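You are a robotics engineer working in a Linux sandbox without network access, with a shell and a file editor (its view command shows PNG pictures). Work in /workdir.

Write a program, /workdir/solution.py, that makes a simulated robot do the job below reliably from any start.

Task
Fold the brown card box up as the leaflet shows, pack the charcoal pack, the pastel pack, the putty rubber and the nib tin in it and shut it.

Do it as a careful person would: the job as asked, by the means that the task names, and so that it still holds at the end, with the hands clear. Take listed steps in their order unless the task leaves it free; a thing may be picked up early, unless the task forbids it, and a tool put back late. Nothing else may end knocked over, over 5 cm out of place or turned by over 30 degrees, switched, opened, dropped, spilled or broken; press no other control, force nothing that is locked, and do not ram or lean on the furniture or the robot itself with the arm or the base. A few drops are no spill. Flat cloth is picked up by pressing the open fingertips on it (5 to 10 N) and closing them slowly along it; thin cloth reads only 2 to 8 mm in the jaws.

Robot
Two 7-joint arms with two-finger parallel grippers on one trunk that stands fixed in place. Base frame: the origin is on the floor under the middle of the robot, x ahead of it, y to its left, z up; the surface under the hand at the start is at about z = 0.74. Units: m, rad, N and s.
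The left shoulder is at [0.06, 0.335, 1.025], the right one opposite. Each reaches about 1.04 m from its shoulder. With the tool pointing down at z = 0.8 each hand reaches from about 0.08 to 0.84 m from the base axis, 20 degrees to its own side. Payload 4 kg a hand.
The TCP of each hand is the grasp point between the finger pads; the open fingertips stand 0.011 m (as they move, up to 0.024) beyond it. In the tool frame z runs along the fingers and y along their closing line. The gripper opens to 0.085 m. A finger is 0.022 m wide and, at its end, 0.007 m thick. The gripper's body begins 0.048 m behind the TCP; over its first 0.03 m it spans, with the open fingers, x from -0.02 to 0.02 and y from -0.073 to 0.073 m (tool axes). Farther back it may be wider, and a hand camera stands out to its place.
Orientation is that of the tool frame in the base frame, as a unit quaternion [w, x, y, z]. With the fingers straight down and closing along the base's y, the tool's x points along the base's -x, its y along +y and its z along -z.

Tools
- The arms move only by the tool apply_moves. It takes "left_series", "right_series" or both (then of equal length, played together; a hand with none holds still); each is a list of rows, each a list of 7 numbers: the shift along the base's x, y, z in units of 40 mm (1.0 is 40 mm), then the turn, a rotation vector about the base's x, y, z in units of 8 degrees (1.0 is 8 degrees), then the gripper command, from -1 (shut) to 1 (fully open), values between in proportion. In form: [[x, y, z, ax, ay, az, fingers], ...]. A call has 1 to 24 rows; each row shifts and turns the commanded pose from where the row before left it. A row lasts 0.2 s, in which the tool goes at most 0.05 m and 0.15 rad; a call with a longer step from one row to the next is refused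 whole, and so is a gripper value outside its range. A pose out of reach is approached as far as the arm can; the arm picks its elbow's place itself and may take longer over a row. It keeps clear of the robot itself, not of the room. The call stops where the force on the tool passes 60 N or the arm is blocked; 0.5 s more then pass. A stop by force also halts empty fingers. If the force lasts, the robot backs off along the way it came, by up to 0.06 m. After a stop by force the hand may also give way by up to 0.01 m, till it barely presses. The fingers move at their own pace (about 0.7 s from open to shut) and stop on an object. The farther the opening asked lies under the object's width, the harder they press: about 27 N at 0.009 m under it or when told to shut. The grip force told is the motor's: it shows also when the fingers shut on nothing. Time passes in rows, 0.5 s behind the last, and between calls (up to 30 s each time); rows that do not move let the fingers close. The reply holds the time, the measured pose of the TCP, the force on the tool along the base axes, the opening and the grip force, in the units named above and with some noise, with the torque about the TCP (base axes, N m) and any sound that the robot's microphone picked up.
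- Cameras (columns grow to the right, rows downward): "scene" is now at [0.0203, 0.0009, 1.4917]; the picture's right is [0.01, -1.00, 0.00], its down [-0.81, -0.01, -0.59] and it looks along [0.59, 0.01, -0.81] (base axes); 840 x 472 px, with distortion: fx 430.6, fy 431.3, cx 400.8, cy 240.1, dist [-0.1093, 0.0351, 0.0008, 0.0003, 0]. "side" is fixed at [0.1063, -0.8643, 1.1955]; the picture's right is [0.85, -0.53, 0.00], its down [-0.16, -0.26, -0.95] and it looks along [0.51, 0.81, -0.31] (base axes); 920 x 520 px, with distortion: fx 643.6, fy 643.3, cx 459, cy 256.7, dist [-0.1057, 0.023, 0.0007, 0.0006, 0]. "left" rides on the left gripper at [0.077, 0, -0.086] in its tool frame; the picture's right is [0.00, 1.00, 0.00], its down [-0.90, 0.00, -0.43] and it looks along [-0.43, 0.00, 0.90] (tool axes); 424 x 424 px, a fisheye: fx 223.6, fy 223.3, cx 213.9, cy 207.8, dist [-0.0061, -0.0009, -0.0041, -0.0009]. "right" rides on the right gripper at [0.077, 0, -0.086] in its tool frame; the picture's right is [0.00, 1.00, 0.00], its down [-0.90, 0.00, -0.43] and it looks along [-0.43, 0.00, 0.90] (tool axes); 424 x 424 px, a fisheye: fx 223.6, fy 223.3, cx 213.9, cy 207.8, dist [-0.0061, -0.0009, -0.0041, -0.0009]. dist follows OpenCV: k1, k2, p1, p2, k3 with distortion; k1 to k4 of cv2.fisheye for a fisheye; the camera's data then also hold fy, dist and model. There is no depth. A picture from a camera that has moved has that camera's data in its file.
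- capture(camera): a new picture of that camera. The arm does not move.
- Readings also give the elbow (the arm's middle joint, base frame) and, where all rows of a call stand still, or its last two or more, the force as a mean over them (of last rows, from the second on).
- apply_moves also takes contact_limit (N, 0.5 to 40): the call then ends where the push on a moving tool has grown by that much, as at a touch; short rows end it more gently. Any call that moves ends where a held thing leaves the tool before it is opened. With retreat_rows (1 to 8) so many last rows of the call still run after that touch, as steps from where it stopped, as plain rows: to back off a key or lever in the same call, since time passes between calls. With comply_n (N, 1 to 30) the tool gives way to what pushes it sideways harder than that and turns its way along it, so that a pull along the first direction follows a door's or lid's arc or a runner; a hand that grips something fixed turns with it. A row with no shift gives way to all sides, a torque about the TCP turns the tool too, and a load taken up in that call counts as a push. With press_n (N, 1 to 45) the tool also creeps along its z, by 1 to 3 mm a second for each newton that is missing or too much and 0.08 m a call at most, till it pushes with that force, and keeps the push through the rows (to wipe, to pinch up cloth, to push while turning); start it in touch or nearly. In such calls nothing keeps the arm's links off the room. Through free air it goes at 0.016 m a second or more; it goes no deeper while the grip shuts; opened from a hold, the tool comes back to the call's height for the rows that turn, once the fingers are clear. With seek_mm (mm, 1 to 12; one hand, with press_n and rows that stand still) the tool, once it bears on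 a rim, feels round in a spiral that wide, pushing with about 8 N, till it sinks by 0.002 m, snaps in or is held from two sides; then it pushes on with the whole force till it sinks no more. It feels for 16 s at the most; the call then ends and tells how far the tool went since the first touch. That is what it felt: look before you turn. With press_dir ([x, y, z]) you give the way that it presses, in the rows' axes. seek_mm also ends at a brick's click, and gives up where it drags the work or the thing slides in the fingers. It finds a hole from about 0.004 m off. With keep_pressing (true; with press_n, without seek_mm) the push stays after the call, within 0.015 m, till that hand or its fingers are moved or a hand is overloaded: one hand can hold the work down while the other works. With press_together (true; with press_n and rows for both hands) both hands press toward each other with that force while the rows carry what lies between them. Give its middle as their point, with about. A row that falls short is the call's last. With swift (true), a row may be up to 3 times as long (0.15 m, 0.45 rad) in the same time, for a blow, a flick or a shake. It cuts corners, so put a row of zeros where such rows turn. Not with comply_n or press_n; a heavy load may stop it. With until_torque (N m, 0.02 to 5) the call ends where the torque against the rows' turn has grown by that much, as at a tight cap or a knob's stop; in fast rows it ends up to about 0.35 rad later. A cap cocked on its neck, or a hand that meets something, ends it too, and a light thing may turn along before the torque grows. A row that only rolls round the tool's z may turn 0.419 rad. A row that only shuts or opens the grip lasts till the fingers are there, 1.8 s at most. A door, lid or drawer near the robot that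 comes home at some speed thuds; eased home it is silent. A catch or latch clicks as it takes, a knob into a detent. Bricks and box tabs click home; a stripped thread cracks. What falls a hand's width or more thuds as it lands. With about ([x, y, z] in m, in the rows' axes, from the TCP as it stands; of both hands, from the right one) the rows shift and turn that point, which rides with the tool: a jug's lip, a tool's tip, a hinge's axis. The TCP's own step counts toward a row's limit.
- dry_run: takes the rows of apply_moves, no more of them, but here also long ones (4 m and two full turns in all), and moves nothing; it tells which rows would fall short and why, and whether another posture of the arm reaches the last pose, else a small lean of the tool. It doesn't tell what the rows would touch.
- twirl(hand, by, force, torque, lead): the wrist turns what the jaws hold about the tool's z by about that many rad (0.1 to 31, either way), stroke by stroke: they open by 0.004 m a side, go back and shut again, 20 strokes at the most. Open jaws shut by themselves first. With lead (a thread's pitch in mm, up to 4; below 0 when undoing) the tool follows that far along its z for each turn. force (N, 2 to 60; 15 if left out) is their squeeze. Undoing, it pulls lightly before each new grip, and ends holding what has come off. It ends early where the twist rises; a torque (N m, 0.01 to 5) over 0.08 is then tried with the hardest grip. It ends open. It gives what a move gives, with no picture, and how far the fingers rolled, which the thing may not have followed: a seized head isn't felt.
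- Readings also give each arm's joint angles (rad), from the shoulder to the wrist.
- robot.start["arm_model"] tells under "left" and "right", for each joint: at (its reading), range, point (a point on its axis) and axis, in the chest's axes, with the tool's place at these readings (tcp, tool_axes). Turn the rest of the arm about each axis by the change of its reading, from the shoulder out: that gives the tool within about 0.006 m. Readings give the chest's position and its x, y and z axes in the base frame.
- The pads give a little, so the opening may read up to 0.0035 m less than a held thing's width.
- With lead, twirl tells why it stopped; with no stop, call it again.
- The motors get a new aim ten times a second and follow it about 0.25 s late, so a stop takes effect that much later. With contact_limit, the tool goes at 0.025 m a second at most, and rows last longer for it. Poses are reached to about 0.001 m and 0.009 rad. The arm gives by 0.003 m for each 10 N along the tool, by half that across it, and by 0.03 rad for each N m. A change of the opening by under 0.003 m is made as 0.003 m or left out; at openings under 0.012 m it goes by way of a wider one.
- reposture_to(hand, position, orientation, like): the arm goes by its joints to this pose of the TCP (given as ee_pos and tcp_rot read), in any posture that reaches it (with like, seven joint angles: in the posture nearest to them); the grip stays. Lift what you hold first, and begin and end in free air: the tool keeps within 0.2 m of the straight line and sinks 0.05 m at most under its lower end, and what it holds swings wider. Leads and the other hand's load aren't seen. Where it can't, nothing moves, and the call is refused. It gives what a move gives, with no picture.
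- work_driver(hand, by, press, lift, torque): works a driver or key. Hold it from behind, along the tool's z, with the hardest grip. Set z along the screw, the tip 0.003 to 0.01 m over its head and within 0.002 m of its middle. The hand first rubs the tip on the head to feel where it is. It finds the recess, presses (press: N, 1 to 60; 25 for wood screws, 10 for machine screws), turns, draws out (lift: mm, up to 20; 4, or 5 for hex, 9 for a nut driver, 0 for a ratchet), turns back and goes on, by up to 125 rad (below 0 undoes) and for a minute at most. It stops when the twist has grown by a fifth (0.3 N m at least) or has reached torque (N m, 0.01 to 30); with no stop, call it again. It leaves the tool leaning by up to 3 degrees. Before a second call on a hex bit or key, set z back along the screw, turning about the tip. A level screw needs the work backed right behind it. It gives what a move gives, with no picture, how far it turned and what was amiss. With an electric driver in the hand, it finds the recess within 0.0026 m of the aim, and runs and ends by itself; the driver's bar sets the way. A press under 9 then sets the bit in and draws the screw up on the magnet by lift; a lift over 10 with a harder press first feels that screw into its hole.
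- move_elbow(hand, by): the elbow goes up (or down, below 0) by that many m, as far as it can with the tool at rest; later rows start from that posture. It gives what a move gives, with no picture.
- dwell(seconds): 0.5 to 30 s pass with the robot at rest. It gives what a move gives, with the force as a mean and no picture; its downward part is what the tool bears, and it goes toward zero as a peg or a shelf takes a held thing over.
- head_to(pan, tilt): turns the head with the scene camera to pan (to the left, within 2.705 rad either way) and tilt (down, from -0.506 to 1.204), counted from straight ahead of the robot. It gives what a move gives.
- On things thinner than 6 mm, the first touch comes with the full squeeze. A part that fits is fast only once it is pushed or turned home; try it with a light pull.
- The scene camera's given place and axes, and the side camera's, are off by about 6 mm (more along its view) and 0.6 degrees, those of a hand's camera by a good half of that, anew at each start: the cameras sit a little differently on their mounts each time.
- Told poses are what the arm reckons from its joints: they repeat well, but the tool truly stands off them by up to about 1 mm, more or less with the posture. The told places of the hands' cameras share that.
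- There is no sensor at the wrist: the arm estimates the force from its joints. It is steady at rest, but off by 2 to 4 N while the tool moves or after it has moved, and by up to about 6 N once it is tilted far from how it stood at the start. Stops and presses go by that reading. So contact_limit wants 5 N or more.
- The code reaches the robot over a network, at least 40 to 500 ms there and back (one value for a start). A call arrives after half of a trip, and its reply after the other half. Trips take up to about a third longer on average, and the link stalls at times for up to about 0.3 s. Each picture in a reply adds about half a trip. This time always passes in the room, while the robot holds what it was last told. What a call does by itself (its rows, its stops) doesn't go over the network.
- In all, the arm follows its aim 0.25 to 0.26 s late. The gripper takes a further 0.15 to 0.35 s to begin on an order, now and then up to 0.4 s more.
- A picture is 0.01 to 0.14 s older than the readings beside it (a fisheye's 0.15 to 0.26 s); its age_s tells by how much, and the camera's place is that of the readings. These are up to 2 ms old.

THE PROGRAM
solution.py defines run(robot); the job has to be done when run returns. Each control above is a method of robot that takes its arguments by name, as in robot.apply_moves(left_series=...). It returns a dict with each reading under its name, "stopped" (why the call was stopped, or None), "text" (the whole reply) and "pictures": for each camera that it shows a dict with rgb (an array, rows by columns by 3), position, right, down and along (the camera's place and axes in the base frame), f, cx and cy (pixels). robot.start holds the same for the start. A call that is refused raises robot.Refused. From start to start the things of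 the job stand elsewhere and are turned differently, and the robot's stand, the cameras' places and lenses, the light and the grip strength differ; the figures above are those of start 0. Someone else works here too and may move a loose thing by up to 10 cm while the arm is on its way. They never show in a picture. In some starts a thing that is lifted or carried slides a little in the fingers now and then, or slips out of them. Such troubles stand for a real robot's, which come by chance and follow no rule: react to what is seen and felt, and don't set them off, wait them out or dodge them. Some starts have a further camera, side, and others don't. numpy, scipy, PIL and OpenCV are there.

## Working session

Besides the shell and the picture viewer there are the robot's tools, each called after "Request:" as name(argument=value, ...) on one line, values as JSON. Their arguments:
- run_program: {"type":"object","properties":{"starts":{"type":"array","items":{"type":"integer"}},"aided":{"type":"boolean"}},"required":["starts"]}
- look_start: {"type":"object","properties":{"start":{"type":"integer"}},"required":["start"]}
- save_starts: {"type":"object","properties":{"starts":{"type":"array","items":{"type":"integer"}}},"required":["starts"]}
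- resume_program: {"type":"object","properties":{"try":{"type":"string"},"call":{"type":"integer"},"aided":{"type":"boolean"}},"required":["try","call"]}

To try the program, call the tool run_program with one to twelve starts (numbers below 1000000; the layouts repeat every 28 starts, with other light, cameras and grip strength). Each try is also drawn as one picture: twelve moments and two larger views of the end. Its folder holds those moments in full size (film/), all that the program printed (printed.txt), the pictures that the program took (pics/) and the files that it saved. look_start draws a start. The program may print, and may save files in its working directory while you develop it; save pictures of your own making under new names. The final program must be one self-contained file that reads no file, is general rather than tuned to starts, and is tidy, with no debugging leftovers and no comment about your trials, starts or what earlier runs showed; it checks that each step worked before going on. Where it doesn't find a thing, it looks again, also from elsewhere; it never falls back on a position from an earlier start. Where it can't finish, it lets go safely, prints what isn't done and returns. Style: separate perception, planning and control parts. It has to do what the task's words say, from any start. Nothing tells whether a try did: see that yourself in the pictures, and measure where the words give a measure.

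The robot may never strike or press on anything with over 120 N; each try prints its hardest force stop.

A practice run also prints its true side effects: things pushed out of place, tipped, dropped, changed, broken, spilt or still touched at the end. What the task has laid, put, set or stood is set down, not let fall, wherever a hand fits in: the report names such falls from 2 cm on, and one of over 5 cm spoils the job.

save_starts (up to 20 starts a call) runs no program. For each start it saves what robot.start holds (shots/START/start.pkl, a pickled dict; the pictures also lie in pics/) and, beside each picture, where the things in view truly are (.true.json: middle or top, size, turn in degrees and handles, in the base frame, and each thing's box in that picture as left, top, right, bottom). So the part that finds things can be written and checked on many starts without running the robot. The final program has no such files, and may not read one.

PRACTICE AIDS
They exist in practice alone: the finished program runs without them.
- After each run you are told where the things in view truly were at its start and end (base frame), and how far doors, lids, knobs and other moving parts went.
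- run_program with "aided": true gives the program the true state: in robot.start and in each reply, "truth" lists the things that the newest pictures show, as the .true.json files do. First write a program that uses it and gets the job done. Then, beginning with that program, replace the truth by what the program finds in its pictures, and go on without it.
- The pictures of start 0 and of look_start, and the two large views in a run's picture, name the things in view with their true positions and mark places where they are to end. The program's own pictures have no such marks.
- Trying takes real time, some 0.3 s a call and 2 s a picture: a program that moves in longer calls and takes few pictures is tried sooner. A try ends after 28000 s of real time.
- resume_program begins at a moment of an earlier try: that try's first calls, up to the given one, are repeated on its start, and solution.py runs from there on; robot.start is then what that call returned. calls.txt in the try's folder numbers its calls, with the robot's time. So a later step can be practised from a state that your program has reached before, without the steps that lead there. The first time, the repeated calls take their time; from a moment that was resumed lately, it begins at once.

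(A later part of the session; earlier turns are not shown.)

```bash
cd /workdir && cat src/3_planning.py
```

```text
# ---------------------------------------------------------------------------
# Planning: tool poses and the routines made of them
# ---------------------------------------------------------------------------

class Aim(NamedTuple):
    """A pose of the TCP with an opening of the jaws."""
    pos: np.ndarray
    rot: np.ndarray
    width: float

    def at(self, place):
        return Aim(place.to_table(self.pos), place.rotation() @ self.rot, self.width)

    def moved(self, shift):
        return self._replace(pos=self.pos + shift)


class Stroke(NamedTuple):
    """One move of a routine.

    With `fly`, the hand comes over from its parking place; with `guard`, it stops at a touch;
    with `holds`, something must be between its jaws afterwards.
    """
    ways: dict
    step: float = 12
    still: int = 0
    pause: float = 0
    press: float = 0
    limit: float = 15
    fly: bool = False
    guard: bool = False
    holds: bool = False


def finger_length(width):
    """How far the fingertips stand beyond the TCP; they swing on links as they open."""
    return 23.8 - 57.15 + np.sqrt(57.15 ** 2 - (width / 2 - 5) ** 2)


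def aim(point, width, camera, lean=(0, 0), finger=(0, 0), corner=0):
    """The pose that puts the fingertips at a point.

    The camera stands out toward `camera` and the wrist leans by the vector `lean`.
    With `finger`, the point is on the inner face of the finger on that side; with
    `corner`, it lies that far toward the camera.
    """
    along = turning((-lean[1], lean[0], 0)) @ -UP
    closing = unit(np.cross(along, np.r_[camera, 0]))
    rot = np.column_stack([np.cross(closing, along), closing, along])
    spot = (corner, np.sign(closing[:2] @ finger) * width / 2, finger_length(width))
    return Aim(np.asarray(point, float) - rot @ spot, rot, width)


def placed(routine, place):
    """A routine given in the box frame, brought into the table frame."""
    return [stroke._replace(ways={hand: [a.at(place) for a in aims]
                                  for hand, aims in stroke.ways.items()})
            for stroke in routine]


def aims_of(routine, hand):
    return [a for stroke in routine for a in stroke.ways.get(hand, [])]


def holding(hand, spot, toward, force, lean=30, width=60, camera_on_top=True):
    """Press the card onto the table and stay, leaning out of the other hand's way."""
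    away = heading(toward)

    def at(z):
        return aim((*spot, z), width, -away if camera_on_top else away, away * lean)

    return [Stroke({hand: [at(110)]}, fly=True),
            Stroke({hand: [at(12)]}, guard=True),
            Stroke({hand: [at(12)]}, press=force)]


def creasing(hand, name, top, camera, along=0.0, tilt=25, start=0.0):
    """Bend a panel from `start` to `top` and wait there; it springs back about two fifths.

    A panel that lies flat is first lifted by the friction of a finger on its edge.
    """
    panel = PANELS[name]
    out = panel.outward
    across = np.array([-out[1], out[0]])
    length = ((panel.outline - panel.hinge) @ out).max()

    def at(reach, z, lean=7):
        spot = panel.hinge + across * along + out * reach
        return aim((*spot, z), 40, across * camera, out * lean, finger=out)

    def behind(angle):
        lean = np.interp(angle, (60, 120), (7, tilt))
        if angle < 85:
            return at(length * cos(angle) + 1.5 * sin(angle) - 5,
                      max(2, length * sin(angle) - 14), lean)
        return at(0.72 * length * cos(angle) - 1.5, 0.72 * length * sin(angle), lean)

    routine = [Stroke({hand: [at(length + 8, 110)]}, fly=True),
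               Stroke({hand: [at(length + 8, 10)]}, guard=True)]
    if start < 15:
        grip = length - 14
        arc = [at(grip * cos(a), (length - 3) * sin(a) - 2) for a in range(8, 49, 8)]
        routine += [Stroke({hand: [at(length + 8, -2), at(grip, -2)]}, step=8, still=1, limit=35),
                    Stroke({hand: arc}, step=6, limit=30),
                    Stroke({hand: [at(length + 8, 25), at(length + 8, 2)]}, step=30)]
    clear = length * cos(0.55 * top) + 12
    back = [behind(a) for a in np.arange(top - 15, 0.55 * top, -15)]
    return routine + [
        Stroke({hand: [behind(a) for a in np.linspace(12, top, 16)]}, step=10, pause=8, limit=25),
        Stroke({hand: back + [at(clear, 28, 10), at(clear, 75, 10)]}, step=15)]


def ear_folding(side, ends):
    """Sweep the ears of a side inward, pinch each against its wall and set the wall upright."""
    sign = SIGN[side]

    def at(x, y, width, z=13, lean=(0, 0)):
        return aim((sign * x, y, z), width, (0, -1), lean, finger=(-sign, 0))

    routine = []
    for end in ends:
        def ear(x, beyond, width, z=13, outward=0):
            return at(x, end * (73.2 + beyond), width, z, (sign * outward, -8 * end))

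        sweep = [ear(x, beyond, 0, 11, 18) for x, beyond in ((122, 35), (100, 35), (85, 33), (72, 25))]

        routine += [
            Stroke({side: [ear(122, 35, 0, 85, 18)]}, step=40, fly=not routine),
            Stroke({side: sweep[:1]}, guard=True),
            Stroke({side: sweep[1:]}, step=15, limit=11),
            Stroke({side: [ear(66, 20, 50)]}, still=3, limit=8),
            Stroke({side: [ear(62, 5, 50), ear(60, -15, 50), ear(62, -35, 50)]}, step=10),
            Stroke({side: [ear(71, -35, 22)]}, step=3, still=2, pause=8),
            Stroke({side: [ear(55, -35, 55)]}, step=6, still=1),
            Stroke({side: [ear(53, -18, 55), ear(53, 22, 55), ear(53, 22, 55, 85)]}, step=15)]
    return routine + [
        Stroke({side: [at(60, 0, 50, 70), at(60, 0, 50, 25), at(40, 0, 50, 25)]}, step=15, still=4),
        Stroke({side: [at(60, 0, 50, 25), at(60, 0, 50, 80)]}, step=15)]


def at_front(y, z, width, lean=0, finger=0, x=-45):
    """A pose of the right hand for the front wall, leaning out from the box by `lean`."""
    return aim((x, y, z), width, (-1, 0), (0, -lean), finger=(0, finger))


def front_curling():
    """Lift the end of the inner wall by friction, so that a finger fits under it."""
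    def edge(out, z, lean=7):
        return at_front(-HALF_DEPTH - out, z, 60, lean, -1, x=0)

    arc = [edge(47 + 40 * cos(a), 47 * sin(a) - 2) for a in range(8, 73, 8)]
    return [Stroke({"right": [edge(109, 110)]}, fly=True),
            Stroke({"right": [edge(109, 10)]}, guard=True),
            Stroke({"right": [edge(109, -2), edge(87, -2)]}, step=8, still=1, limit=35),
            Stroke({"right": arc}, step=8, limit=30),
            Stroke({"right": [edge(90, 45, 10), edge(125, 40, 15)]}, step=30)]


def front_raising():
    """Run the shut fingers under the curled wall to raise it, then hook a finger behind it."""
    ramp = [at_front(-HALF_DEPTH - out, z, 0, lean) for out, z, lean in (
        (85, 8, 40), (76, 18, 38), (66, 38, 30), (49, 58, 15), (26, 70, 5), (0, 72, 5), (-18, 69, 8), (-28, 65, 10))]
    return [Stroke({"right": [at_front(-201, 40, 0, 30)]}, step=30, still=2),
            Stroke({"right": [at_front(-197, 6, 0, 40)]}, step=30),
            Stroke({"right": ramp}, step=10),
            Stroke({"right": [at_front(-47, 65, 46, 10, 1)]}, step=6, still=2),
            Stroke({"right": [at_front(-47, 63, 44, 30, 1)]}, step=8)]


def front_catching():
    """The same for a wall that has been rolled over before and has sprung back."""
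    lift = [at_front(y, z, FULL_WIDTH, 48, -1) for y, z in ((-135, 14), (-103, 18), (-92, 27), (-78, 36))]
    return [Stroke({"right": [lift[0].moved((0, -20, 70))]}, fly=True),
            Stroke({"right": lift[:1]}, guard=True),
            Stroke({"right": lift[1:]}, step=8),
            Stroke({"right": [at_front(-78, 36, 42, 38, -1)]}, step=6, still=2)]


def front_rolling():
    """Roll the inner wall down over the ears; the left hand then leaves the floor for the wall's top."""
    roll = [at_front(y, z, width, lean, 1) for y, z, width, lean in (
        (-46, 52, 37, 20), (-45, 42, 35, 10), (-45, 31, 34, 0))]
    pinch = [at_front(y, z, width, 0, 1) for y, z, width in ((-49, 23, 28), (-55, 21, 21), (-61, 20, 15))]
    rise = aims_of(front_hold(), "left")[0].moved(UP * -20)
    return [Stroke({"right": roll}, step=5, still=1, limit=20),
            Stroke({"right": pinch}, step=2, still=2, limit=30),
            Stroke({"left": [rise, on_wall_top(90).moved((0, 70, 0)), on_wall_top(60)]}, step=25),
            Stroke({"left": [on_wall_top(44)]}, step=5, still=1, limit=40),
            Stroke({"right": [at_front(-70, 17, 6, 0, 1)]}, step=3, still=2, limit=30)]


def on_wall_top(z):
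    return aim((58, -72, z), 0, (0, 1), (22, 8))


def tab_pressing(depth):
    """Press on the pinched wall, toward the slots, while the pinching fingers stroke it down."""
    return [Stroke({"right": [at_front(-70, 12 - depth, 6, 0, 1)], "left": [on_wall_top(40 - depth)]},
                   step=2, still=3, limit=55)]


def front_leaving():
    return [Stroke({"right": [at_front(-73, 18, 24)]}, still=2, limit=20),
            Stroke({"right": [at_front(-73, 18, 70), at_front(-73, 90, 70)]}, step=25),
            Stroke({"left": [on_wall_top(90)]}, step=20)]


def tray_tipping():
    """Fold the back wall by standing the tray up on it, then let the tray spring back."""
    def at(angle, out=149, height=40):
        spot = (0, HALF_DEPTH - out * cos(angle) + height * sin(angle) - 6,
                CARD / 2 + out * sin(angle) + height * cos(angle))
        return aim(spot, 0, (-1, 0), (np.interp(angle, (0, 60), (10, 28)),
                                      np.interp(angle, (0, 60, 90), (-15, -8, -8))))

    return [Stroke({"right": [at(0, 170, 110)]}, fly=True),
            Stroke({"right": [at(0, 167, 38)]}, guard=True),
            Stroke({"right": [at(0)]}, step=8),
            Stroke({"right": [at(a) for a in range(6, 91, 6)]}, step=20, pause=8),
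            Stroke({"right": [at(a) for a in range(84, 35, -6)] + [at(36, 180)]}, step=20)]


def side_grip(side, camera):
    """The left hand's pose astride a side wall, as a function of height and opening."""
    return lambda z, width: aim((SIGN[side] * HALF_WIDTH, 0, z), width, (0, camera))


def front_grip(tilt=0.0):
    """The same astride the front wall, with the tray tipped by `tilt`."""
    pivot = np.array([0, HALF_DEPTH, CARD / 2])
    tip = turning((-tilt, 0, 0))

    def grip(z, width):
        level = aim((0, -73.2, z), width, (1, 0), (-0.6 * tilt, 0))
        return Aim(pivot + tip @ (level.pos - pivot), tip @ level.rot, width)

    return grip


def pinching(grip):
    return [Stroke({"left": [grip(110, 50)]}, fly=True),
            Stroke({"left": [grip(22, 50)]}, guard=True),
            Stroke({"left": [grip(22, 0)]}, still=3, holds=True)]


def righting(tilt):
    """Take the tipped tray by its front wall and set it down; the lid rises."""
    arc = [front_grip(a)(22, 0) for a in np.linspace(tilt, 0, 12)]
    return pinching(front_grip(tilt)) + [Stroke({"left": arc}, step=15, holds=True)]


def sliding(grip, path):
    """Slide the pinched box along a path of places that begins where it is, and let go."""
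    own = [Place(*path[0].to_own((x, y, 0))[:2], yaw - path[0].yaw) for x, y, yaw in path]
    return ([Stroke({"left": [grip(23, 0).at(place) for place in own]}, step=15, holds=True)]
            + placed([Stroke({"left": [grip(22, 0)]}, still=1),
                      Stroke({"left": [grip(22, 32)]}, still=2),
                      Stroke({"left": [grip(90, 32)]}, step=25)], own[-1]))


def side_hold(side, force):
    """Hold the floor while the hand on that side works, with the lid pointing away from the robot."""
    return holding(OTHER[side], (-35 * SIGN[side], 0), 90 + 90 * SIGN[side], force)


def front_hold():
    return holding("left", (0, 35), 90, 36, lean=20, width=50, camera_on_top=False)


def back_hold():
    return holding("left", (0, 106), 90, 25, width=30, camera_on_top=False)


LID_CREASES = {"lid flap": 112, "left lid wing": 156, "right lid wing": 156}


def lid_creasing(name, top, start=0.0):
    """Crease the flap or a wing of the lid while that lies on the table."""
    if name == "lid flap":
        return holding("right", (10, 160), -45, 36, width=50) + creasing("left", name, top, 1, 10, 8, start)
    if name == "left lid wing":
        return holding("right", (30, 195), 0, 36) + creasing("left", name, top, 1, start=start)
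    return holding("left", (-10, 195), 180, 36, lean=25) + creasing("right", name, top, -1, start=start)


class Grasp(NamedTuple):
    """The right hand astride a good: the hand's place, the good's width and the lean toward the camera."""
    place: Place
    span: float
    lean: float = 0

    def pose(self, z, play):
        """With the fingertips at this height once they hold, and the jaws wider than the good by `play`."""
        holding = aim((0, 0, z), self.span, (-1, 0), (-self.lean, 0))
        return holding._replace(width=self.span + play).at(self.place)

    def carried(self, goal):
        return [self._replace(place=Place(*row)).pose(CARRYING, SQUEEZE) for row in np.linspace(self.place, goal, 5)]


HOVERING, CARRYING = 110, 70
WIDE, LOOSE, SQUEEZE = 20, 8, -6
GRASP_HEIGHT = 5


def seat_of(good, box):
    return Place(*box.place.to_table((*good.seat, 0))[:2], box.place.yaw - 90)


def lifting(grasp, foot):
    """Close on a good that stands at this height and lift it over the box's walls."""
    return [Stroke({"right": [grasp.pose(foot + GRASP_HEIGHT, WIDE)]}),
            Stroke({"right": [grasp.pose(foot + GRASP_HEIGHT, SQUEEZE)]}, still=4, holds=True),
            Stroke({"right": [grasp.pose(CARRYING, SQUEEZE)]}, step=15, holds=True)]


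def releasing(grasp, z):
    return [Stroke({"right": [grasp.pose(z, LOOSE)]}, still=3),
            Stroke({"right": [grasp.pose(HOVERING, LOOSE)]}, step=20)]


def packing_poses():
    """The poses over the seats, to plan where the box is packed."""
    return [Stroke({"right": [Grasp(Place(*good.seat, -90), good.width).pose(z, 0)
                              for good in GOODS.values() for z in (CARD, HOVERING)]})]


def shutting(back_wall):
    """Shut the lid, starting with the back wall at this angle.

    The right hand keeps the box from sliding while the left swings the lid over.
    The left then spans the lid's hinge as a backstop and the right tucks the flap in.
    """
    def front(y, z, lean):
        return aim((0, y, z), 50, (0, 1), (0, -lean), corner=11)

    def rear(y, z, lean, width=0):
        return aim((0, y, z), width, (1, 0), (0, lean), finger=(0, -1))

    def raising(angle, out=9, lower=20):
        return rear(HALF_DEPTH + 190 * cos(angle) + out, 190 * sin(angle) - lower, 15)

    def lid_spot(angle, reach):
        return np.array([HALF_DEPTH - reach * sin(angle), WALL + CARD / 2 + reach * cos(angle)])

    def on_lid(angle, reach, lean, width=0, back=0):
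        surface = lid_spot(angle, reach) + heading(angle) * CARD / 2
        return rear(*(surface + heading(-lean) * back), lean, width)

    def on_flap(angle, fold, off=0):
        outward = heading(angle + fold)
        spot = lid_spot(angle, LID) + heading(angle + fold + 90) * 21 + outward * (CARD / 2 + off)
        return front(*spot, 20)

    swing = [raising(a) for a in np.linspace(back_wall, 90, 8)]
    swing += [on_lid(a, reach, lean, back=6) for a, reach, lean in (
        (10, 120, 25), (20, 120, 25), (30, 115, 28), (40, 110, 28), (50, 100, 28), (58, 85, 28))]
    return [
        Stroke({"right": [front(-105, 110, 38)]}, fly=True),
        Stroke({"right": [front(-92, 42, 38), front(-79, 42, 38)]}, guard=True),
        Stroke({"left": [raising(back_wall, 45, -60)]}, fly=True),
        Stroke({"left": [raising(back_wall, 45)]}, guard=True),
        Stroke({"left": swing[:11]}, step=20, limit=8),
        Stroke({"left": swing[11:12]}, limit=8),
        Stroke({"left": swing[12:]}, limit=8),
        Stroke({"left": [on_lid(58, 85, 20, back=3), on_lid(58, 85, 20, 68, back=3)]}, still=3),
        Stroke({"left": [on_lid(62, 68, 24, 68, back=2), on_lid(68, 52, 31, 68)]}, step=8, still=1),
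        Stroke({"left": [on_lid(68, 52, 31, 57)]}, still=2),
        Stroke({"right": [front(-105, 50, 30), front(-105, 95, 20), on_flap(68, 55)]}, step=20),
        Stroke({"right": [on_flap(68, fold) for fold in (70, 85, 100, 112)] + [on_flap(68, 112, -5)]},
               step=8, still=1),
        Stroke({"right": [on_flap(73, 110, -5), on_flap(78, 108, -5)],
                "left": [on_lid(73, 52, 26, 56), on_lid(78, 52, 21, 56)]}, step=5, still=1, limit=20),
        Stroke({"right": [on_flap(78, 100, 15), front(-110, 90, 20)]}, step=8),
        Stroke({"left": [on_lid(84, 52, 16, 56)]}, step=5, limit=20),
        Stroke({"left": [on_lid(84, 52, 16, 56).moved((0, 5, 30))]})]


def lid_pressing():
    """Press the lid down until it is level with the walls."""
    top = aim((0, -48, 110), 0, (-1, 0))
    return [Stroke({"right": [top]}, fly=True),
            Stroke({"right": [top.moved(UP * -61)]}, guard=True, limit=22),
            Stroke({"right": [top.moved(UP * -61)]}, still=2, limit=22),
            Stroke({"right": [top.moved(UP * -40)]}, step=8)]


# ---------------------------------------------------------------------------
# Planning: reach, clearance and where on the table to work
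# ---------------------------------------------------------------------------

FULL_WIDTH = 85
SHOULDER = {"left": np.array([60.0, 335, 285]), "right": np.array([60.0, -335, 285])}
WRIST_BEHIND_TCP = 310
REACH = (270, 710)


class Kinematics:
    """One arm's joints, to choose postures that keep the elbow out and the joints free."""

    def __init__(self, start, hand):
        model = start["arm_model"][hand]
        chest = np.array(start["chest axes"]).T
        origin = np.array(start["chest position"]) * 1000 - TABLE
        self.outward = -SIGN[hand]
        self.zero = np.array(model["at"])
        self.low, self.high = np.array(model["range"]).T
        self.points = np.array(model["point"]) @ chest.T * 1000 + origin
        self.axes = unit(np.array(model["axis"]) @ chest.T)
        self.tcp = chest @ model["tcp"] * 1000 + origin
        self.tool = Rotation.from_matrix(chest @ np.array(model["tool_axes"]).T).as_matrix()

    def forward(self, joints):
        """The TCP's position and rotation, and the elbow's position."""
        turns = Rotation.from_rotvec(self.axes * (joints - self.zero)[:, None]).as_matrix()
        rot, shift, links = np.eye(3), np.zeros(3), []
        for turn, point in zip(turns, self.points):
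            links.append(rot @ point + shift)
            shift = shift + rot @ (point - turn @ point)
            rot = rot @ turn
        return rot @ self.tcp + shift, rot @ self.tool, links[3]

    def solve(self, target, seed):
        def misfit(joints):
            pos, rot, elbow = self.forward(joints)
            room = np.minimum(joints - self.low, self.high - joints)
            return np.r_[(pos - target.pos) * 0.03, (rot - target.rot).ravel() * 6,
                         (elbow[1] * self.outward - 470) * 0.001, np.maximum(0.45 - room, 0)]

        result = least_squares(misfit, seed, bounds=(self.low + 0.02, self.high - 0.02),
                               max_nfev=25, ftol=1e-3)
        return result.x, result.cost

    def posture(self, aims):
        """The joints at the first aim from which all are best followed, and the worst misfit."""
        picks = np.unique(np.linspace(0, len(aims) - 1, 7).astype(int))
        options = []
        for roll in (2.1, 0.0, -2.1):
            first, worst = self.solve(aims[0], np.array([-0.4, 0.8, -1.1, 1.5, 0.7, 1.3, roll]))
            if any(abs(first[6] - other[6]) < 0.5 for other, _ in options):
                continue
            joints = first
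            for index in picks[1:]:
                joints, cost = self.solve(aims[index], joints)
                worst = max(worst, cost)
            options.append((first, worst))
        return min(options, key=lambda option: option[1])


def hand_balls(aims):
    """Balls (x, y, z, radius) that cover the hand and wrist at each of the aims."""
    balls = []
    for pos, rot, width in aims:
        tip = finger_length(width)
        local = [(0, sign * (width / 2 + out), tip - back, radius) for sign in (-1, 1)
                 for out, back, radius in ((0, 9, 10), (4, 28, 12), (14, 50, 19))]
        local += [(0, 42, -65, 27), (0, -42, -65, 27), (0, 0, -95, 42), (77, 0, -90, 28),
                  (42, 0, -160, 42), (0, 0, -150, 45), (0, 0, -230, 48), (0, 0, -WRIST_BEHIND_TCP, 60)]
        local = np.array(local, float)
        balls.append(np.column_stack([local[:, :3] @ rot.T + pos, local[:, 3]]))
    return np.array(balls)


def finger_balls(tool):
    return hand_balls([tool])[0, :6]


def arm_balls(hand, tool, elbow):
    """The same for a whole arm."""
    balls = hand_balls([tool])[0]
    joints = (balls[-1], np.r_[elbow, 70], np.r_[SHOULDER[hand], 75])
    return np.vstack([balls, np.linspace(*joints[:2], 7), np.linspace(*joints[1:], 7)])


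def gap_between(first, second):
    first, second = first.reshape(-1, 1, 4), second.reshape(1, -1, 4)
    return (np.linalg.norm(first[..., :3] - second[..., :3], axis=2) - first[..., 3] - second[..., 3]).min()


class Work:
    """The room that a routine on the box takes, to be judged at any place on the table."""

    def __init__(self, box, routine):
        self.rim = box.rim_points()
        self.floor = box.faces()["floor"]
        self.balls = {hand: hand_balls(aims_of(routine, hand)) for hand in HANDS
                      if aims_of(routine, hand)}

    def margin(self, site, place):
        """The least room to spare in reach, toward the robot and on the table."""
        margins = [site.clearance(place.to_table(self.rim)).min(),
                   place.to_table(self.floor)[:, 0].min() - site.front + 20]
        for hand, balls in self.balls.items():
            centres, radii = place.to_table(balls[..., :3]), balls[..., 3]
            wrists = centres[:, -1]
            reach = np.linalg.norm(wrists - SHOULDER[hand], axis=1)
            margins += [reach.min() - REACH[0], REACH[1] - reach.max(),
                        np.linalg.norm(wrists[:, :2], axis=1).min() - 150,
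                        np.linalg.norm(wrists[:, :2] - SHOULDER[OTHER[hand]][:2], axis=1).min() - 170,
                        (site.clearance(centres - UP * radii[..., None]) - radii).min() + 10]
        return min(margins)


def viewing(hand, spot, camera):
    """The pose that brings the hand's camera over a spot, as far as reach and the leaflet allow."""
    tip = np.minimum(spot[:2] - 77 * heading(camera), (520, 400)) - SHOULDER[hand][:2]
    tip *= min(1, 620 / np.linalg.norm(tip))
    return aim((*(SHOULDER[hand][:2] + tip), 200), FULL_WIDTH, heading(camera))


def best_place(site, box, routine, usual, turns=(0,)):
    """The place near the usual one that leaves the routine the most room."""
    work = Work(box, routine)
    places = [Place(usual.x + dx, usual.y + dy, usual.yaw + turn) for turn in turns
              for dx in range(-60, 91, 10) for dy in range(-90, 71, 10)]

    def merit(place):
        detour = np.hypot(place.x - usual.x, place.y - usual.y) + 2 * abs(place.yaw - usual.yaw)
        return min(work.margin(site, place), 25) - 0.06 * detour

    return max(places, key=merit)


def slide_path(site, box, goal):
    """Places from where the box is to the goal, on a way that keeps clear of other things."""
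    start = np.array(box.place)
    goal = np.r_[goal[:2], start[2] + wrap(goal.yaw - start[2])]
    rim = box.rim_points()

    def path(shift, share):
        via = np.r_[(start[:2] + goal[:2]) / 2 + shift, start[2] + share * (goal[2] - start[2])]
        return [Place(*row) for row in np.vstack([np.linspace(start, via, 7), np.linspace(via, goal, 7)[1:]])]

    def cost(places):
        crowding = sum(max(0, 25 - site.clearance(place.to_table(rim)).min()) ** 2 for place in places)
        overhang = sum(max(0, site.front + 80 - place.x) ** 2 for place in places)
        return crowding + overhang + np.linalg.norm(np.diff(places, axis=0), axis=1).sum()

    return min((path((dx, dy), share) for dx in (0, -40, 40) for dy in (0, 40, 80, 120, -40)
                for share in (0.5, 0.1, 0.9)), key=cost)


def side_stances(site, box, sides):
    """Ways to crease one of these sides where the box lies, roomiest first.

    Each is (side, working hand, holding routine, options for `creasing`).
    """
    stances = []
    for side in sides:
        sign = SIGN[side]
        for hand in HANDS:
            for camera in (-1, 1):
                for along in (0, -35, 35):
                    work = creasing(hand, f"{side} side", 150, camera, along)
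                    worker = hand_balls(aims_of(work, hand)[::3])
                    for swing in (0, -35, 35, -70, 70):
                        hold = holding(OTHER[hand], (-sign * (35 + abs(swing) / 4), sign * along),
                                       90 + 90 * sign + swing, 32)
                        holder = hand_balls(aims_of(hold, OTHER[hand])[-1:])
                        apart = box.place.to_table(worker[:, -1, :3])[:, 1] \
                            - box.place.to_table(holder[0, -1, :3])[1]
                        margin = min(Work(box, hold + work).margin(site, box.place) + 10, 40,
                                     gap_between(worker, holder) + 25, (-SIGN[hand] * apart).min() - 60)
                        merit = margin - 0.1 * abs(swing) - 0.1 * abs(along)
                        stances.append((merit, (side, hand, hold, dict(camera=camera, along=along))))
    return [stance for _, stance in sorted(stances, key=lambda entry: -entry[0])]


def best_grasp(site, box, good, place, others):
    """The grasp with most room in reach, toward tall things and beside the `others`: (good, place) pairs."""
    seat = seat_of(good, box)

    def merit(grasp):
        poses = [g.pose(z, WIDE) for g in (grasp, grasp._replace(place=seat)) for z in (10, HOVERING)]
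        balls = hand_balls(poses)
        reach = np.linalg.norm(balls[:, -1, :3] - SHOULDER["right"], axis=1)
        tips = balls[0, [0, 3], :3]
        margin = min(12, REACH[1] - reach.max(), reach.min() - REACH[0] + 20,
                     (site.clearance(balls[..., :3] + UP * 60) - balls[..., 3]).min(),
                     gap_between(balls[0], np.insert(box.place.to_table(box.rim_points()), 3, 0, axis=1)),
                     *(other.distance(at, tips).min() - 8 for other, at in others))
        return margin - 0.2 * grasp.lean - 0.02 * abs(grasp.place.yaw + 70) - 0.5 * (grasp.span - good.width)

    turns = range(-360, 181, 30 if good.round else 90 if good.length < 60 else 180)
    return max((Grasp(place._replace(yaw=place.yaw + turn), good.length if turn % 180 else good.width, lean)
                for turn in turns if -250 < place.yaw + turn < 35 for lean in (0, 20)), key=merit)
```

```bash
cd /workdir && cat src/4_control.py src/5_job.py
```

```text
# ---------------------------------------------------------------------------
# Control
# ---------------------------------------------------------------------------

PARKING = {"left": np.array([400.0, 410, 250]), "right": np.array([390.0, -340, 250])}


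class Arms:
    """Plays routines on the two arms and keeps track of their commanded poses."""

    def __init__(self, robot):
        self.robot = robot
        self.reading = dict(robot.start)
        self.kinematics = {hand: Kinematics(robot.start, hand) for hand in HANDS}
        self.rest = {hand: self.kinematics[hand].posture([Aim(PARKING[hand], turning((0, 180, 0)), 0)])[0]
                     for hand in HANDS}
        self.aim = {hand: self.measured(hand) for hand in HANDS}
        self.parked = set()
        self.pressing = set()
        self.heard = ""

    def measured(self, hand):
        rot = Rotation.from_quat(np.roll(self.reading[f"{hand}_tcp_rot"], -1)).as_matrix()
        return Aim(np.array(self.reading[f"{hand}_ee_pos"]) * 1000 - TABLE, rot,
                   min(self.reading[f"{hand}_width"] * 1000, FULL_WIDTH))

    def force(self, hand):
        return np.array(self.reading[f"{hand}_contact_force"])

    def call(self, control, **arguments):
        try:
            reply = getattr(self.robot, control)(**arguments)
        except self.robot.Refused as refusal:
            raise Trouble(f"{control} was refused: {refusal}") from refusal
        self.reading.update(reply)
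        self.heard += str(reply.get("heard") or "")
        return reply

    def resync(self, hand):
        self.aim[hand] = self.measured(hand)._replace(width=self.aim[hand].width)

    def rows_toward(self, targets, step):
        """Rows that take the hands to their targets together."""
        legs = {}
        for hand, target in targets.items():
            now = self.aim[hand]
            legs[hand] = (target.pos - now.pos, Rotation.from_matrix(target.rot @ now.rot.T).as_rotvec(),
                          target.width - now.width)
        count = max(max(np.linalg.norm(shift) / step, np.linalg.norm(turn) / min(0.13, 0.005 * step + 0.02),
                        abs(opening) / 10) for shift, turn, opening in legs.values())
        count = max(1, int(np.ceil(count - 1e-6)))
        return {hand: [[*(shift / count / 40), *(np.degrees(turn) / count / 8),
                        (self.aim[hand].width + opening * row / count) / FULL_WIDTH * 2 - 1]
                       for row in range(1, count + 1)]
                for hand, (shift, turn, opening) in legs.items()}

    def move(self, ways, step=45, still=0, **options):
        """Take the hands through their aims; a grip that ends by itself only interrupts this."""
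        rows, waypoint = {hand: [] for hand in ways}, []
        for index, targets in enumerate(zip(*ways.values())):
            for hand, leg in self.rows_toward(dict(zip(ways, targets)), step).items():
                rows[hand] += leg
            waypoint += [index] * len(leg)
            self.aim.update(zip(ways, targets))
        for hand in ways:
            rows[hand] += [[0] * 6 + rows[hand][-1][6:]] * still
        waypoint += waypoint[-1:] * still
        self.parked -= set(ways)
        self.pressing -= set(ways)
        for first in range(0, len(waypoint), 24):
            series = {f"{hand}_series": np.array(rows[hand][first:first + 24], float).round(6).tolist()
                      for hand in ways}
            stopped = self.call("apply_moves", **series, **options)["stopped"]
            if not stopped:
                continue
            for hand in ways:
                self.resync(hand)
            if "held thing" not in stopped or options:
                raise Trouble(stopped)
            row = int("".join(filter(str.isdigit, stopped.split("row")[1].split()[0])))
            done = waypoint[min(first + row, len(waypoint)) - 1]
            return self.move({hand: aims[done:] for hand, aims in ways.items()}, step, still)

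    def press(self, hand, force):
        self.move({hand: [self.aim[hand]]}, still=4, press_n=force, press_dir=[0, 0, -1],
                  keep_pressing=True, comply_n=2)
        self.resync(hand)
        self.pressing.add(hand)
        if self.force(hand)[2] < force / 2:
            raise Trouble(f"the {hand} hand found nothing to press on")

    def feel(self, hand, target):
        """Go slowly toward the target until the hand touches something; the height of the fingertips there."""
        try:
            self.move({hand: [target]}, step=2.5, contact_limit=7)
        except Trouble:
            pos, rot, width = self.measured(hand)
            return (pos + rot[:, 2] * finger_length(width))[2]
        raise Trouble(f"the {hand} hand felt nothing under it")

    def holds(self, hand):
        return self.measured(hand).width > self.aim[hand].width + 1.5

    def parking_aim(self, hand, roll, width):
        joints = np.r_[self.rest[hand][:6], roll]
        return Aim(PARKING[hand], self.kinematics[hand].forward(joints)[1], width), joints

    def overhead(self, hand, target):
        """The target raised to the parking height, or as high as the arm reaches there."""
        wrist = target.pos - target.rot[:, 2] * WRIST_BEHIND_TCP - SHOULDER[hand]
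        room = np.sqrt(max((REACH[1] - 15) ** 2 - wrist[:2] @ wrist[:2], 0)) - wrist[2]
        return target.moved(UP * max(0, min(room, PARKING[hand][2] - 30 - target.pos[2])))

    def park(self, *hands):
        """Take the hands straight up and then out of the way."""
        for hand in hands:
            if hand not in self.parked:
                roll = self.reading[f"{hand}_joint angles"][6]
                parking, _ = self.parking_aim(hand, np.clip(roll, -2.6, 2.6), self.aim[hand].width)
                self.move({hand: [self.overhead(hand, self.aim[hand]), parking]})
                self.parked.add(hand)

    def fly(self, hand, aims):
        """Go by the parking place to the first aim, in a posture that suits all of them."""
        self.park(hand)
        posture, _ = self.kinematics[hand].posture(aims)
        parking, joints = self.parking_aim(hand, posture[6], self.aim[hand].width)
        self.call("reposture_to", hand=hand, position=((parking.pos + TABLE) / 1000).tolist(),
                  orientation=np.roll(Rotation.from_matrix(parking.rot).as_quat(), 1).tolist(),
                  like=joints.tolist())
        self.aim[hand] = parking
        self.move({hand: [self.overhead(hand, aims[0]), aims[0]]}, still=1)

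    def check(self, hand, limit):
        """The hand must have arrived, without being pushed harder than the limit."""
        force = np.linalg.norm(self.force(hand))
        miss = np.linalg.norm(self.measured(hand).pos - self.aim[hand].pos)
        if force > limit or miss > 6 + force:
            self.resync(hand)
            raise Trouble(f"the {hand} hand is {miss:.0f} mm off its aim and feels {force:.0f} N")

    def play(self, stroke, later=()):
        """Play a stroke given in the table frame; a flight picks a posture that suits the later ones."""
        hand = next(iter(stroke.ways))
        if stroke.press:
            return self.press(hand, stroke.press)
        if stroke.fly:
            self.fly(hand, aims_of([stroke, *later], hand))
        elif stroke.guard:
            self.move(stroke.ways, step=5, contact_limit=stroke.limit - 5)
        else:
            self.move(stroke.ways, stroke.step, stroke.still)
        for hand in stroke.ways:
            self.check(hand, stroke.limit)
        if stroke.holds and not self.holds(hand):
            raise Trouble(f"the {hand} hand holds nothing")
        if stroke.pause:
            self.call("dwell", seconds=stroke.pause)

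    def balls(self, camera):
        """Balls that cover what this camera may see of the robot."""
        balls = [finger_balls(self.measured(hand)) if hand == camera else
                 arm_balls(hand, self.measured(hand), np.array(self.reading[f"{hand}_elbow"]) * 1000 - TABLE)
                 for hand in HANDS]
        return np.vstack(balls) + (0, 0, 0, 5)

    def let_go(self):
        """Open what is pinched and park, the pressing hand last."""
        for hand in sorted(HANDS, key=lambda hand: hand in self.pressing):
            if hand not in self.parked:
                if self.holds(hand):
                    width = min(self.measured(hand).width + 50, FULL_WIDTH)
                    self.move({hand: [self.aim[hand]._replace(width=width)]}, still=2)
                self.park(hand)


class Eyes:
    """Takes the pictures and keeps the cameras' corrections."""

    def __init__(self, arms):
        self.arms = arms
        self.mounts = {camera: np.zeros(6) for camera in ("scene", *HANDS)}
        self.greys = {}

    def picture(self, camera):
        shot = self.arms.call("capture", camera=camera)["pictures"][camera]
        picture = Picture(camera, shot, self.arms.balls(camera), self.mounts[camera])
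        if camera not in self.greys:
            self.greys[camera] = table_colour(picture)
        picture.balance(self.greys[camera])
        return picture

    def view(self, hand, spot, camera=180):
        """A picture from a hand camera above the spot."""
        self.arms.park(OTHER[hand])
        self.arms.fly(hand, [viewing(hand, spot, camera)])
        picture = self.picture(hand)
        self.arms.park(hand)
        return picture

    def overview(self):
        self.arms.park(*HANDS)
        return self.picture("scene")

    def survey(self):
        """Find the flat blank, and calibrate all cameras on it."""
        self.arms.park(*HANDS)
        self.arms.call("head_to", pan=0.15, tilt=0.95)
        for _ in range(3):
            first = self.overview()
            box = search_box(first, Box(Place(500, 200, 0), FLAT))
            middle = box.place.to_table((0, 50, 0))
            pictures = [first] + [self.view(hand, middle, camera) for hand in HANDS
                                  for camera in (180, 90 * SIGN[hand], 0)]
            pictures.append(self.overview())
            box, match = fit_box(pictures, box, calibrate=True, reaches=(14, 10, 6, 4, 3, 2, 2))
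            if match > 0.6:
                self.mounts = {picture.camera: picture.mount for picture in pictures}
                return box, Site(pictures[-1], box)
        raise Trouble("the flat box was not found")

    def look(self, box, hinges):
        """Find the box anew with the hands out of the way, and measure these hinges."""
        scene = self.overview()
        faces = box.faces()
        spot = box.place.to_table(np.mean([faces[PANELS[name].parent].mean(0) for name in hinges or ["back wall"]], 0))
        pictures = [scene, self.view("left", spot)]
        box, match = fit_box(pictures, box, hinges)
        return box, Site(scene, box)

    def glance(self, hand, box):
        """Where the box is now, seen from a hand that hovers over it."""
        return fit_box([self.picture("scene"), self.picture(hand)], box)[0]

    def find(self, good, box, site):
        """Where a good lies, seen from the head or else from a hand over the box and along the table."""
        spots = [box.place, *((x, y) for y in (-100, -350) for x in (350, 600))]
        best = search_good(self.overview(), site, good, (500, 0), 480, 2.5)
        while best[0] < 0.65 and spots:
            spot = np.array(spots.pop(0)[:2])
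            best = max(best, search_good(self.view("right", spot), site, good, spot, 220, 1.5))
        if best[0] < 0.35:
            raise Trouble(f"nothing like the {good.colour} one was found")
        return best[1]

    def below_hand(self, goods, site, middle):
        """The places of those of the goods that the hovering right hand sees."""
        picture = self.picture("right")
        matches = {good: search_good(picture, site, good, middle, 150, 1.25) for good in goods}
        return {good: place for good, (score, place) in matches.items() if score > 0.5}

    def in_hand(self, good, site, grasp):
        """How far along the jaws the carried good is off their middle."""
        self.picture("right")
        return 0.0
# ---------------------------------------------------------------------------
# The job
# ---------------------------------------------------------------------------

ATTEMPTS = 4


class Job:
    """The leaflet's steps in their order; each is checked, and repeated until it holds."""

    def __init__(self, robot):
        self.arms = Arms(robot)
        self.eyes = Eyes(self.arms)
        self.box = self.site = None
        self.found = {}

    def look(self, *hinges):
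        self.box, self.site = self.eyes.look(self.box, hinges)

    def angle(self, hinge):
        return self.box.angles[hinge]

    def work(self, routine):
        """Play a routine on the box; each hand checks the box's place before it goes down."""
        for index in range(len(routine)):
            stroke, *later = placed(routine[index:], self.box.place)
            self.arms.play(stroke, later)
            if stroke.fly:
                planned, self.box = self.box, self.eyes.glance(next(iter(stroke.ways)), self.box)
                if apart(planned.place, self.box.place) > 15:
                    raise Trouble("the box has moved")

    def achieve(self, goal, done, action, *hinges):
        for _ in range(ATTEMPTS):
            if done():
                return
            try:
                action()
            except Trouble as trouble:
                print(f"Trying to {goal}: {trouble}.")
            self.arms.let_go()
            self.look(*hinges)
        if not done():
            raise Trouble(f"could not {goal}")

    def slide(self, grip, goal, first=None):
        routine = (first or pinching(grip)) + sliding(grip, slide_path(self.site, self.box, goal))
        self.work(routine)
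        self.box = self.box._replace(place=goal)

    def make_room(self, grips, routine, usual, turns):
        """Slide the box to where the routine has room."""
        goal = best_place(self.site, self.box, routine, usual, turns)

        def slide():
            path = slide_path(self.site, self.box, goal)
            self.slide(min(grips, key=lambda grip: self.arms.kinematics["left"].posture(
                [grip(22, 0).at(place) for place in path])[1]), goal)

        self.achieve("slide the box", lambda: apart(self.box.place, goal) < 12, slide)

    def raise_side(self, side, hand, hold, options):
        name = f"{side} side"

        def crease():
            self.work(hold + creasing(hand, name, 150, start=self.angle(name), **options))
            self.box = self.box.folded({name: 85})

        self.achieve(f"raise the {name}", lambda: self.angle(name) > 75, crease, name)

    def raise_sides(self):
        first, *stance = side_stances(self.site, self.box, HANDS)[0]
        self.raise_side(first, *stance)
        routine = [stroke for side in HANDS for stroke in
                   side_hold(side, 32) + creasing(side, f"{side} side", 150, -SIGN[side]) + ear_folding(side, (1, -1))]
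        self.make_room([side_grip(first, camera) for camera in (-1, 1)], routine,
                       Place(455, 205, -90), (0, -10, 10, 20))
        second = OTHER[first]
        self.raise_side(second, second, side_hold(second, 32), dict(camera=-SIGN[second]))

    def fold_ears(self):
        for side in HANDS:
            ears = {1: f"{side} back ear", -1: f"{side} front ear"}

            def open_ends():
                return [end for end, name in ears.items() if self.angle(name) < 84]

            def fold():
                self.work(side_hold(side, 15) + ear_folding(side, open_ends()))
                self.box = self.box.folded(dict.fromkeys(ears.values(), 93))

            self.achieve(f"fold the {side} ears in", lambda: not open_ends(), fold, f"{side} side", *ears.values())

    def lock_front(self):
        routine = front_hold() + front_curling() + front_raising() + front_rolling()
        self.make_room([side_grip(side, camera) for side in HANDS for camera in (-1, 1)], routine,
                       Place(420, 250, -10), (0, 10, 20, -15, -30))

        def fold():
            sprung = self.angle("inner wall") > 50 and self.angle("front wall") > 30
            self.work(front_hold() + front_catching() + front_rolling() if sprung else routine)
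            self.box = self.box.folded({"front wall": 90, "wall top": 84, "inner wall": 96})
            self.arms.heard = ""
            for depth in (0, 2, 4, 6, 8):
                if self.arms.heard.count("click") < 2 and self.arms.force("left")[2] < 48:
                    self.work(tab_pressing(depth))
            self.work(front_leaving())

        self.achieve("lock the front wall", lambda: self.angle("front wall") > 82, fold, "front wall", "inner wall")

    def fold_back_wall(self):
        tipping = back_hold() + tray_tipping()
        creases = [stroke for name, top in LID_CREASES.items() for stroke in lid_creasing(name, top)]
        self.make_room([front_grip()], tipping + creases, Place(400, 210, -90), (0, -10, 10, 20))

        def tip():
            self.work(tipping)
            self.box = self.box.folded({"back wall": 38})._replace(tipped=True)

        self.achieve("fold the back wall", lambda: self.angle("back wall") > 25, tip, "back wall")

    def fold_lid_flaps(self):
        for name, least in (("lid flap", 55), ("left lid wing", 87), ("right lid wing", 87)):
            def crease():
                self.work(lid_creasing(name, LID_CREASES[name], self.angle(name)))
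                self.box = self.box.folded({name: 0.59 * LID_CREASES[name]})

            self.achieve(f"fold the {name} in", lambda: self.angle(name) > least, crease, name)

    def right_tray(self):
        upright = self.box._replace(tipped=False)
        routine = packing_poses() + shutting(self.angle("back wall")) + lid_pressing()
        goal = best_place(self.site, upright, routine, Place(410, 180, 0), (0, -10, 10))

        def set_upright():
            path = slide_path(self.site, upright._replace(place=self.box.place), goal)
            self.work(righting(self.angle("back wall")) + sliding(front_grip(), path))
            self.box = upright._replace(place=goal)

        self.achieve("set the tray upright", lambda: not self.box.tipped, set_upright, "back wall")

    def pick(self, good, place):
        """Take up a good that was seen at this place; returns the grasp."""
        grasp = best_grasp(self.site, self.box, good, place, [])
        self.arms.fly("right", [grasp.pose(HOVERING, WIDE), *grasp.carried(seat_of(good, self.box))])
        seen = self.eyes.below_hand(GOODS.values(), self.site, place)
        if good not in seen or np.hypot(seen[good].x - place.x, seen[good].y - place.y) > 40:
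            raise Trouble("it is no longer where it was seen")
        better = best_grasp(self.site, self.box, good, seen.pop(good), seen.items())
        poses = [Grasp(Place(*row), *better[1:]).pose(HOVERING, WIDE) for row in np.linspace(grasp.place, better.place, 4)]
        self.arms.move({"right": poses + [better.pose(45, WIDE)]}, step=25)
        foot = self.arms.feel("right", better.pose(-12, WIDE))
        if foot > 14:
            raise Trouble("the fingers came down on something")
        for stroke in lifting(better, foot):
            self.arms.play(stroke)
        return better

    def set_down(self, grasp, highest):
        """Lower the good until it stands, which has to be below `highest`, and let go."""
        height = self.arms.feel("right", grasp.pose(-5, SQUEEZE))
        if height > highest or not self.arms.holds("right"):
            raise Trouble("it did not come to stand")
        for stroke in releasing(grasp, height):
            self.arms.play(stroke)

    def carry(self, grasp, goal):
        self.arms.play(Stroke({"right": grasp.carried(goal)}, step=25, still=2, holds=True))
        return grasp._replace(place=goal)

    def stow(self, good):
        taken = grasp = self.pick(good, self.found[good])
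        try:
            grasp = self.carry(grasp, seat_of(good, self.box))
            offset = self.eyes.in_hand(good, self.site, grasp)
            self.box = self.eyes.glance("right", self.box)
            seat = seat_of(good, self.box)
            grasp = self.carry(grasp, Place(*seat.to_table((-offset, 0, 0))[:2], seat.yaw))
            self.set_down(grasp, 35)
        except Trouble:
            if self.arms.holds("right"):
                self.set_down(self.carry(grasp, taken.place), 35)
            raise

    def packed(self, good):
        place = self.found[good] = self.eyes.find(good, self.box, self.site)
        return all(abs(self.box.place.to_own((place.x, place.y, 0))[:2]) < (HALF_WIDTH, HALF_DEPTH))

    def pack(self):
        for name, good in GOODS.items():
            self.achieve(f"pack the {name}", lambda: self.packed(good), lambda: self.stow(good))

    def shut(self):
        def close():
            self.work(shutting(self.angle("back wall")))
            self.box = self.box.folded({"back wall": 90, "lid": 84, "lid flap": 92})
            self.arms.park(*HANDS)
            self.work(lid_pressing())
            self.box = self.box.folded({"lid": 90})

        self.achieve("shut the lid", lambda: self.angle("lid") > 86, close, "back wall", "lid")

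    def steps(self):
        return [self.raise_sides, self.fold_ears, self.lock_front, self.fold_back_wall,
                self.fold_lid_flaps, self.right_tray, self.pack, self.shut]

    def do(self):
        self.box, self.site = self.eyes.survey()
        for step in self.steps():
            step()


def run(robot):
    job = Job(robot)
    try:
        job.do()
    except Trouble as trouble:
        print(f"Not done: {trouble}.")
    job.arms.let_go()
```

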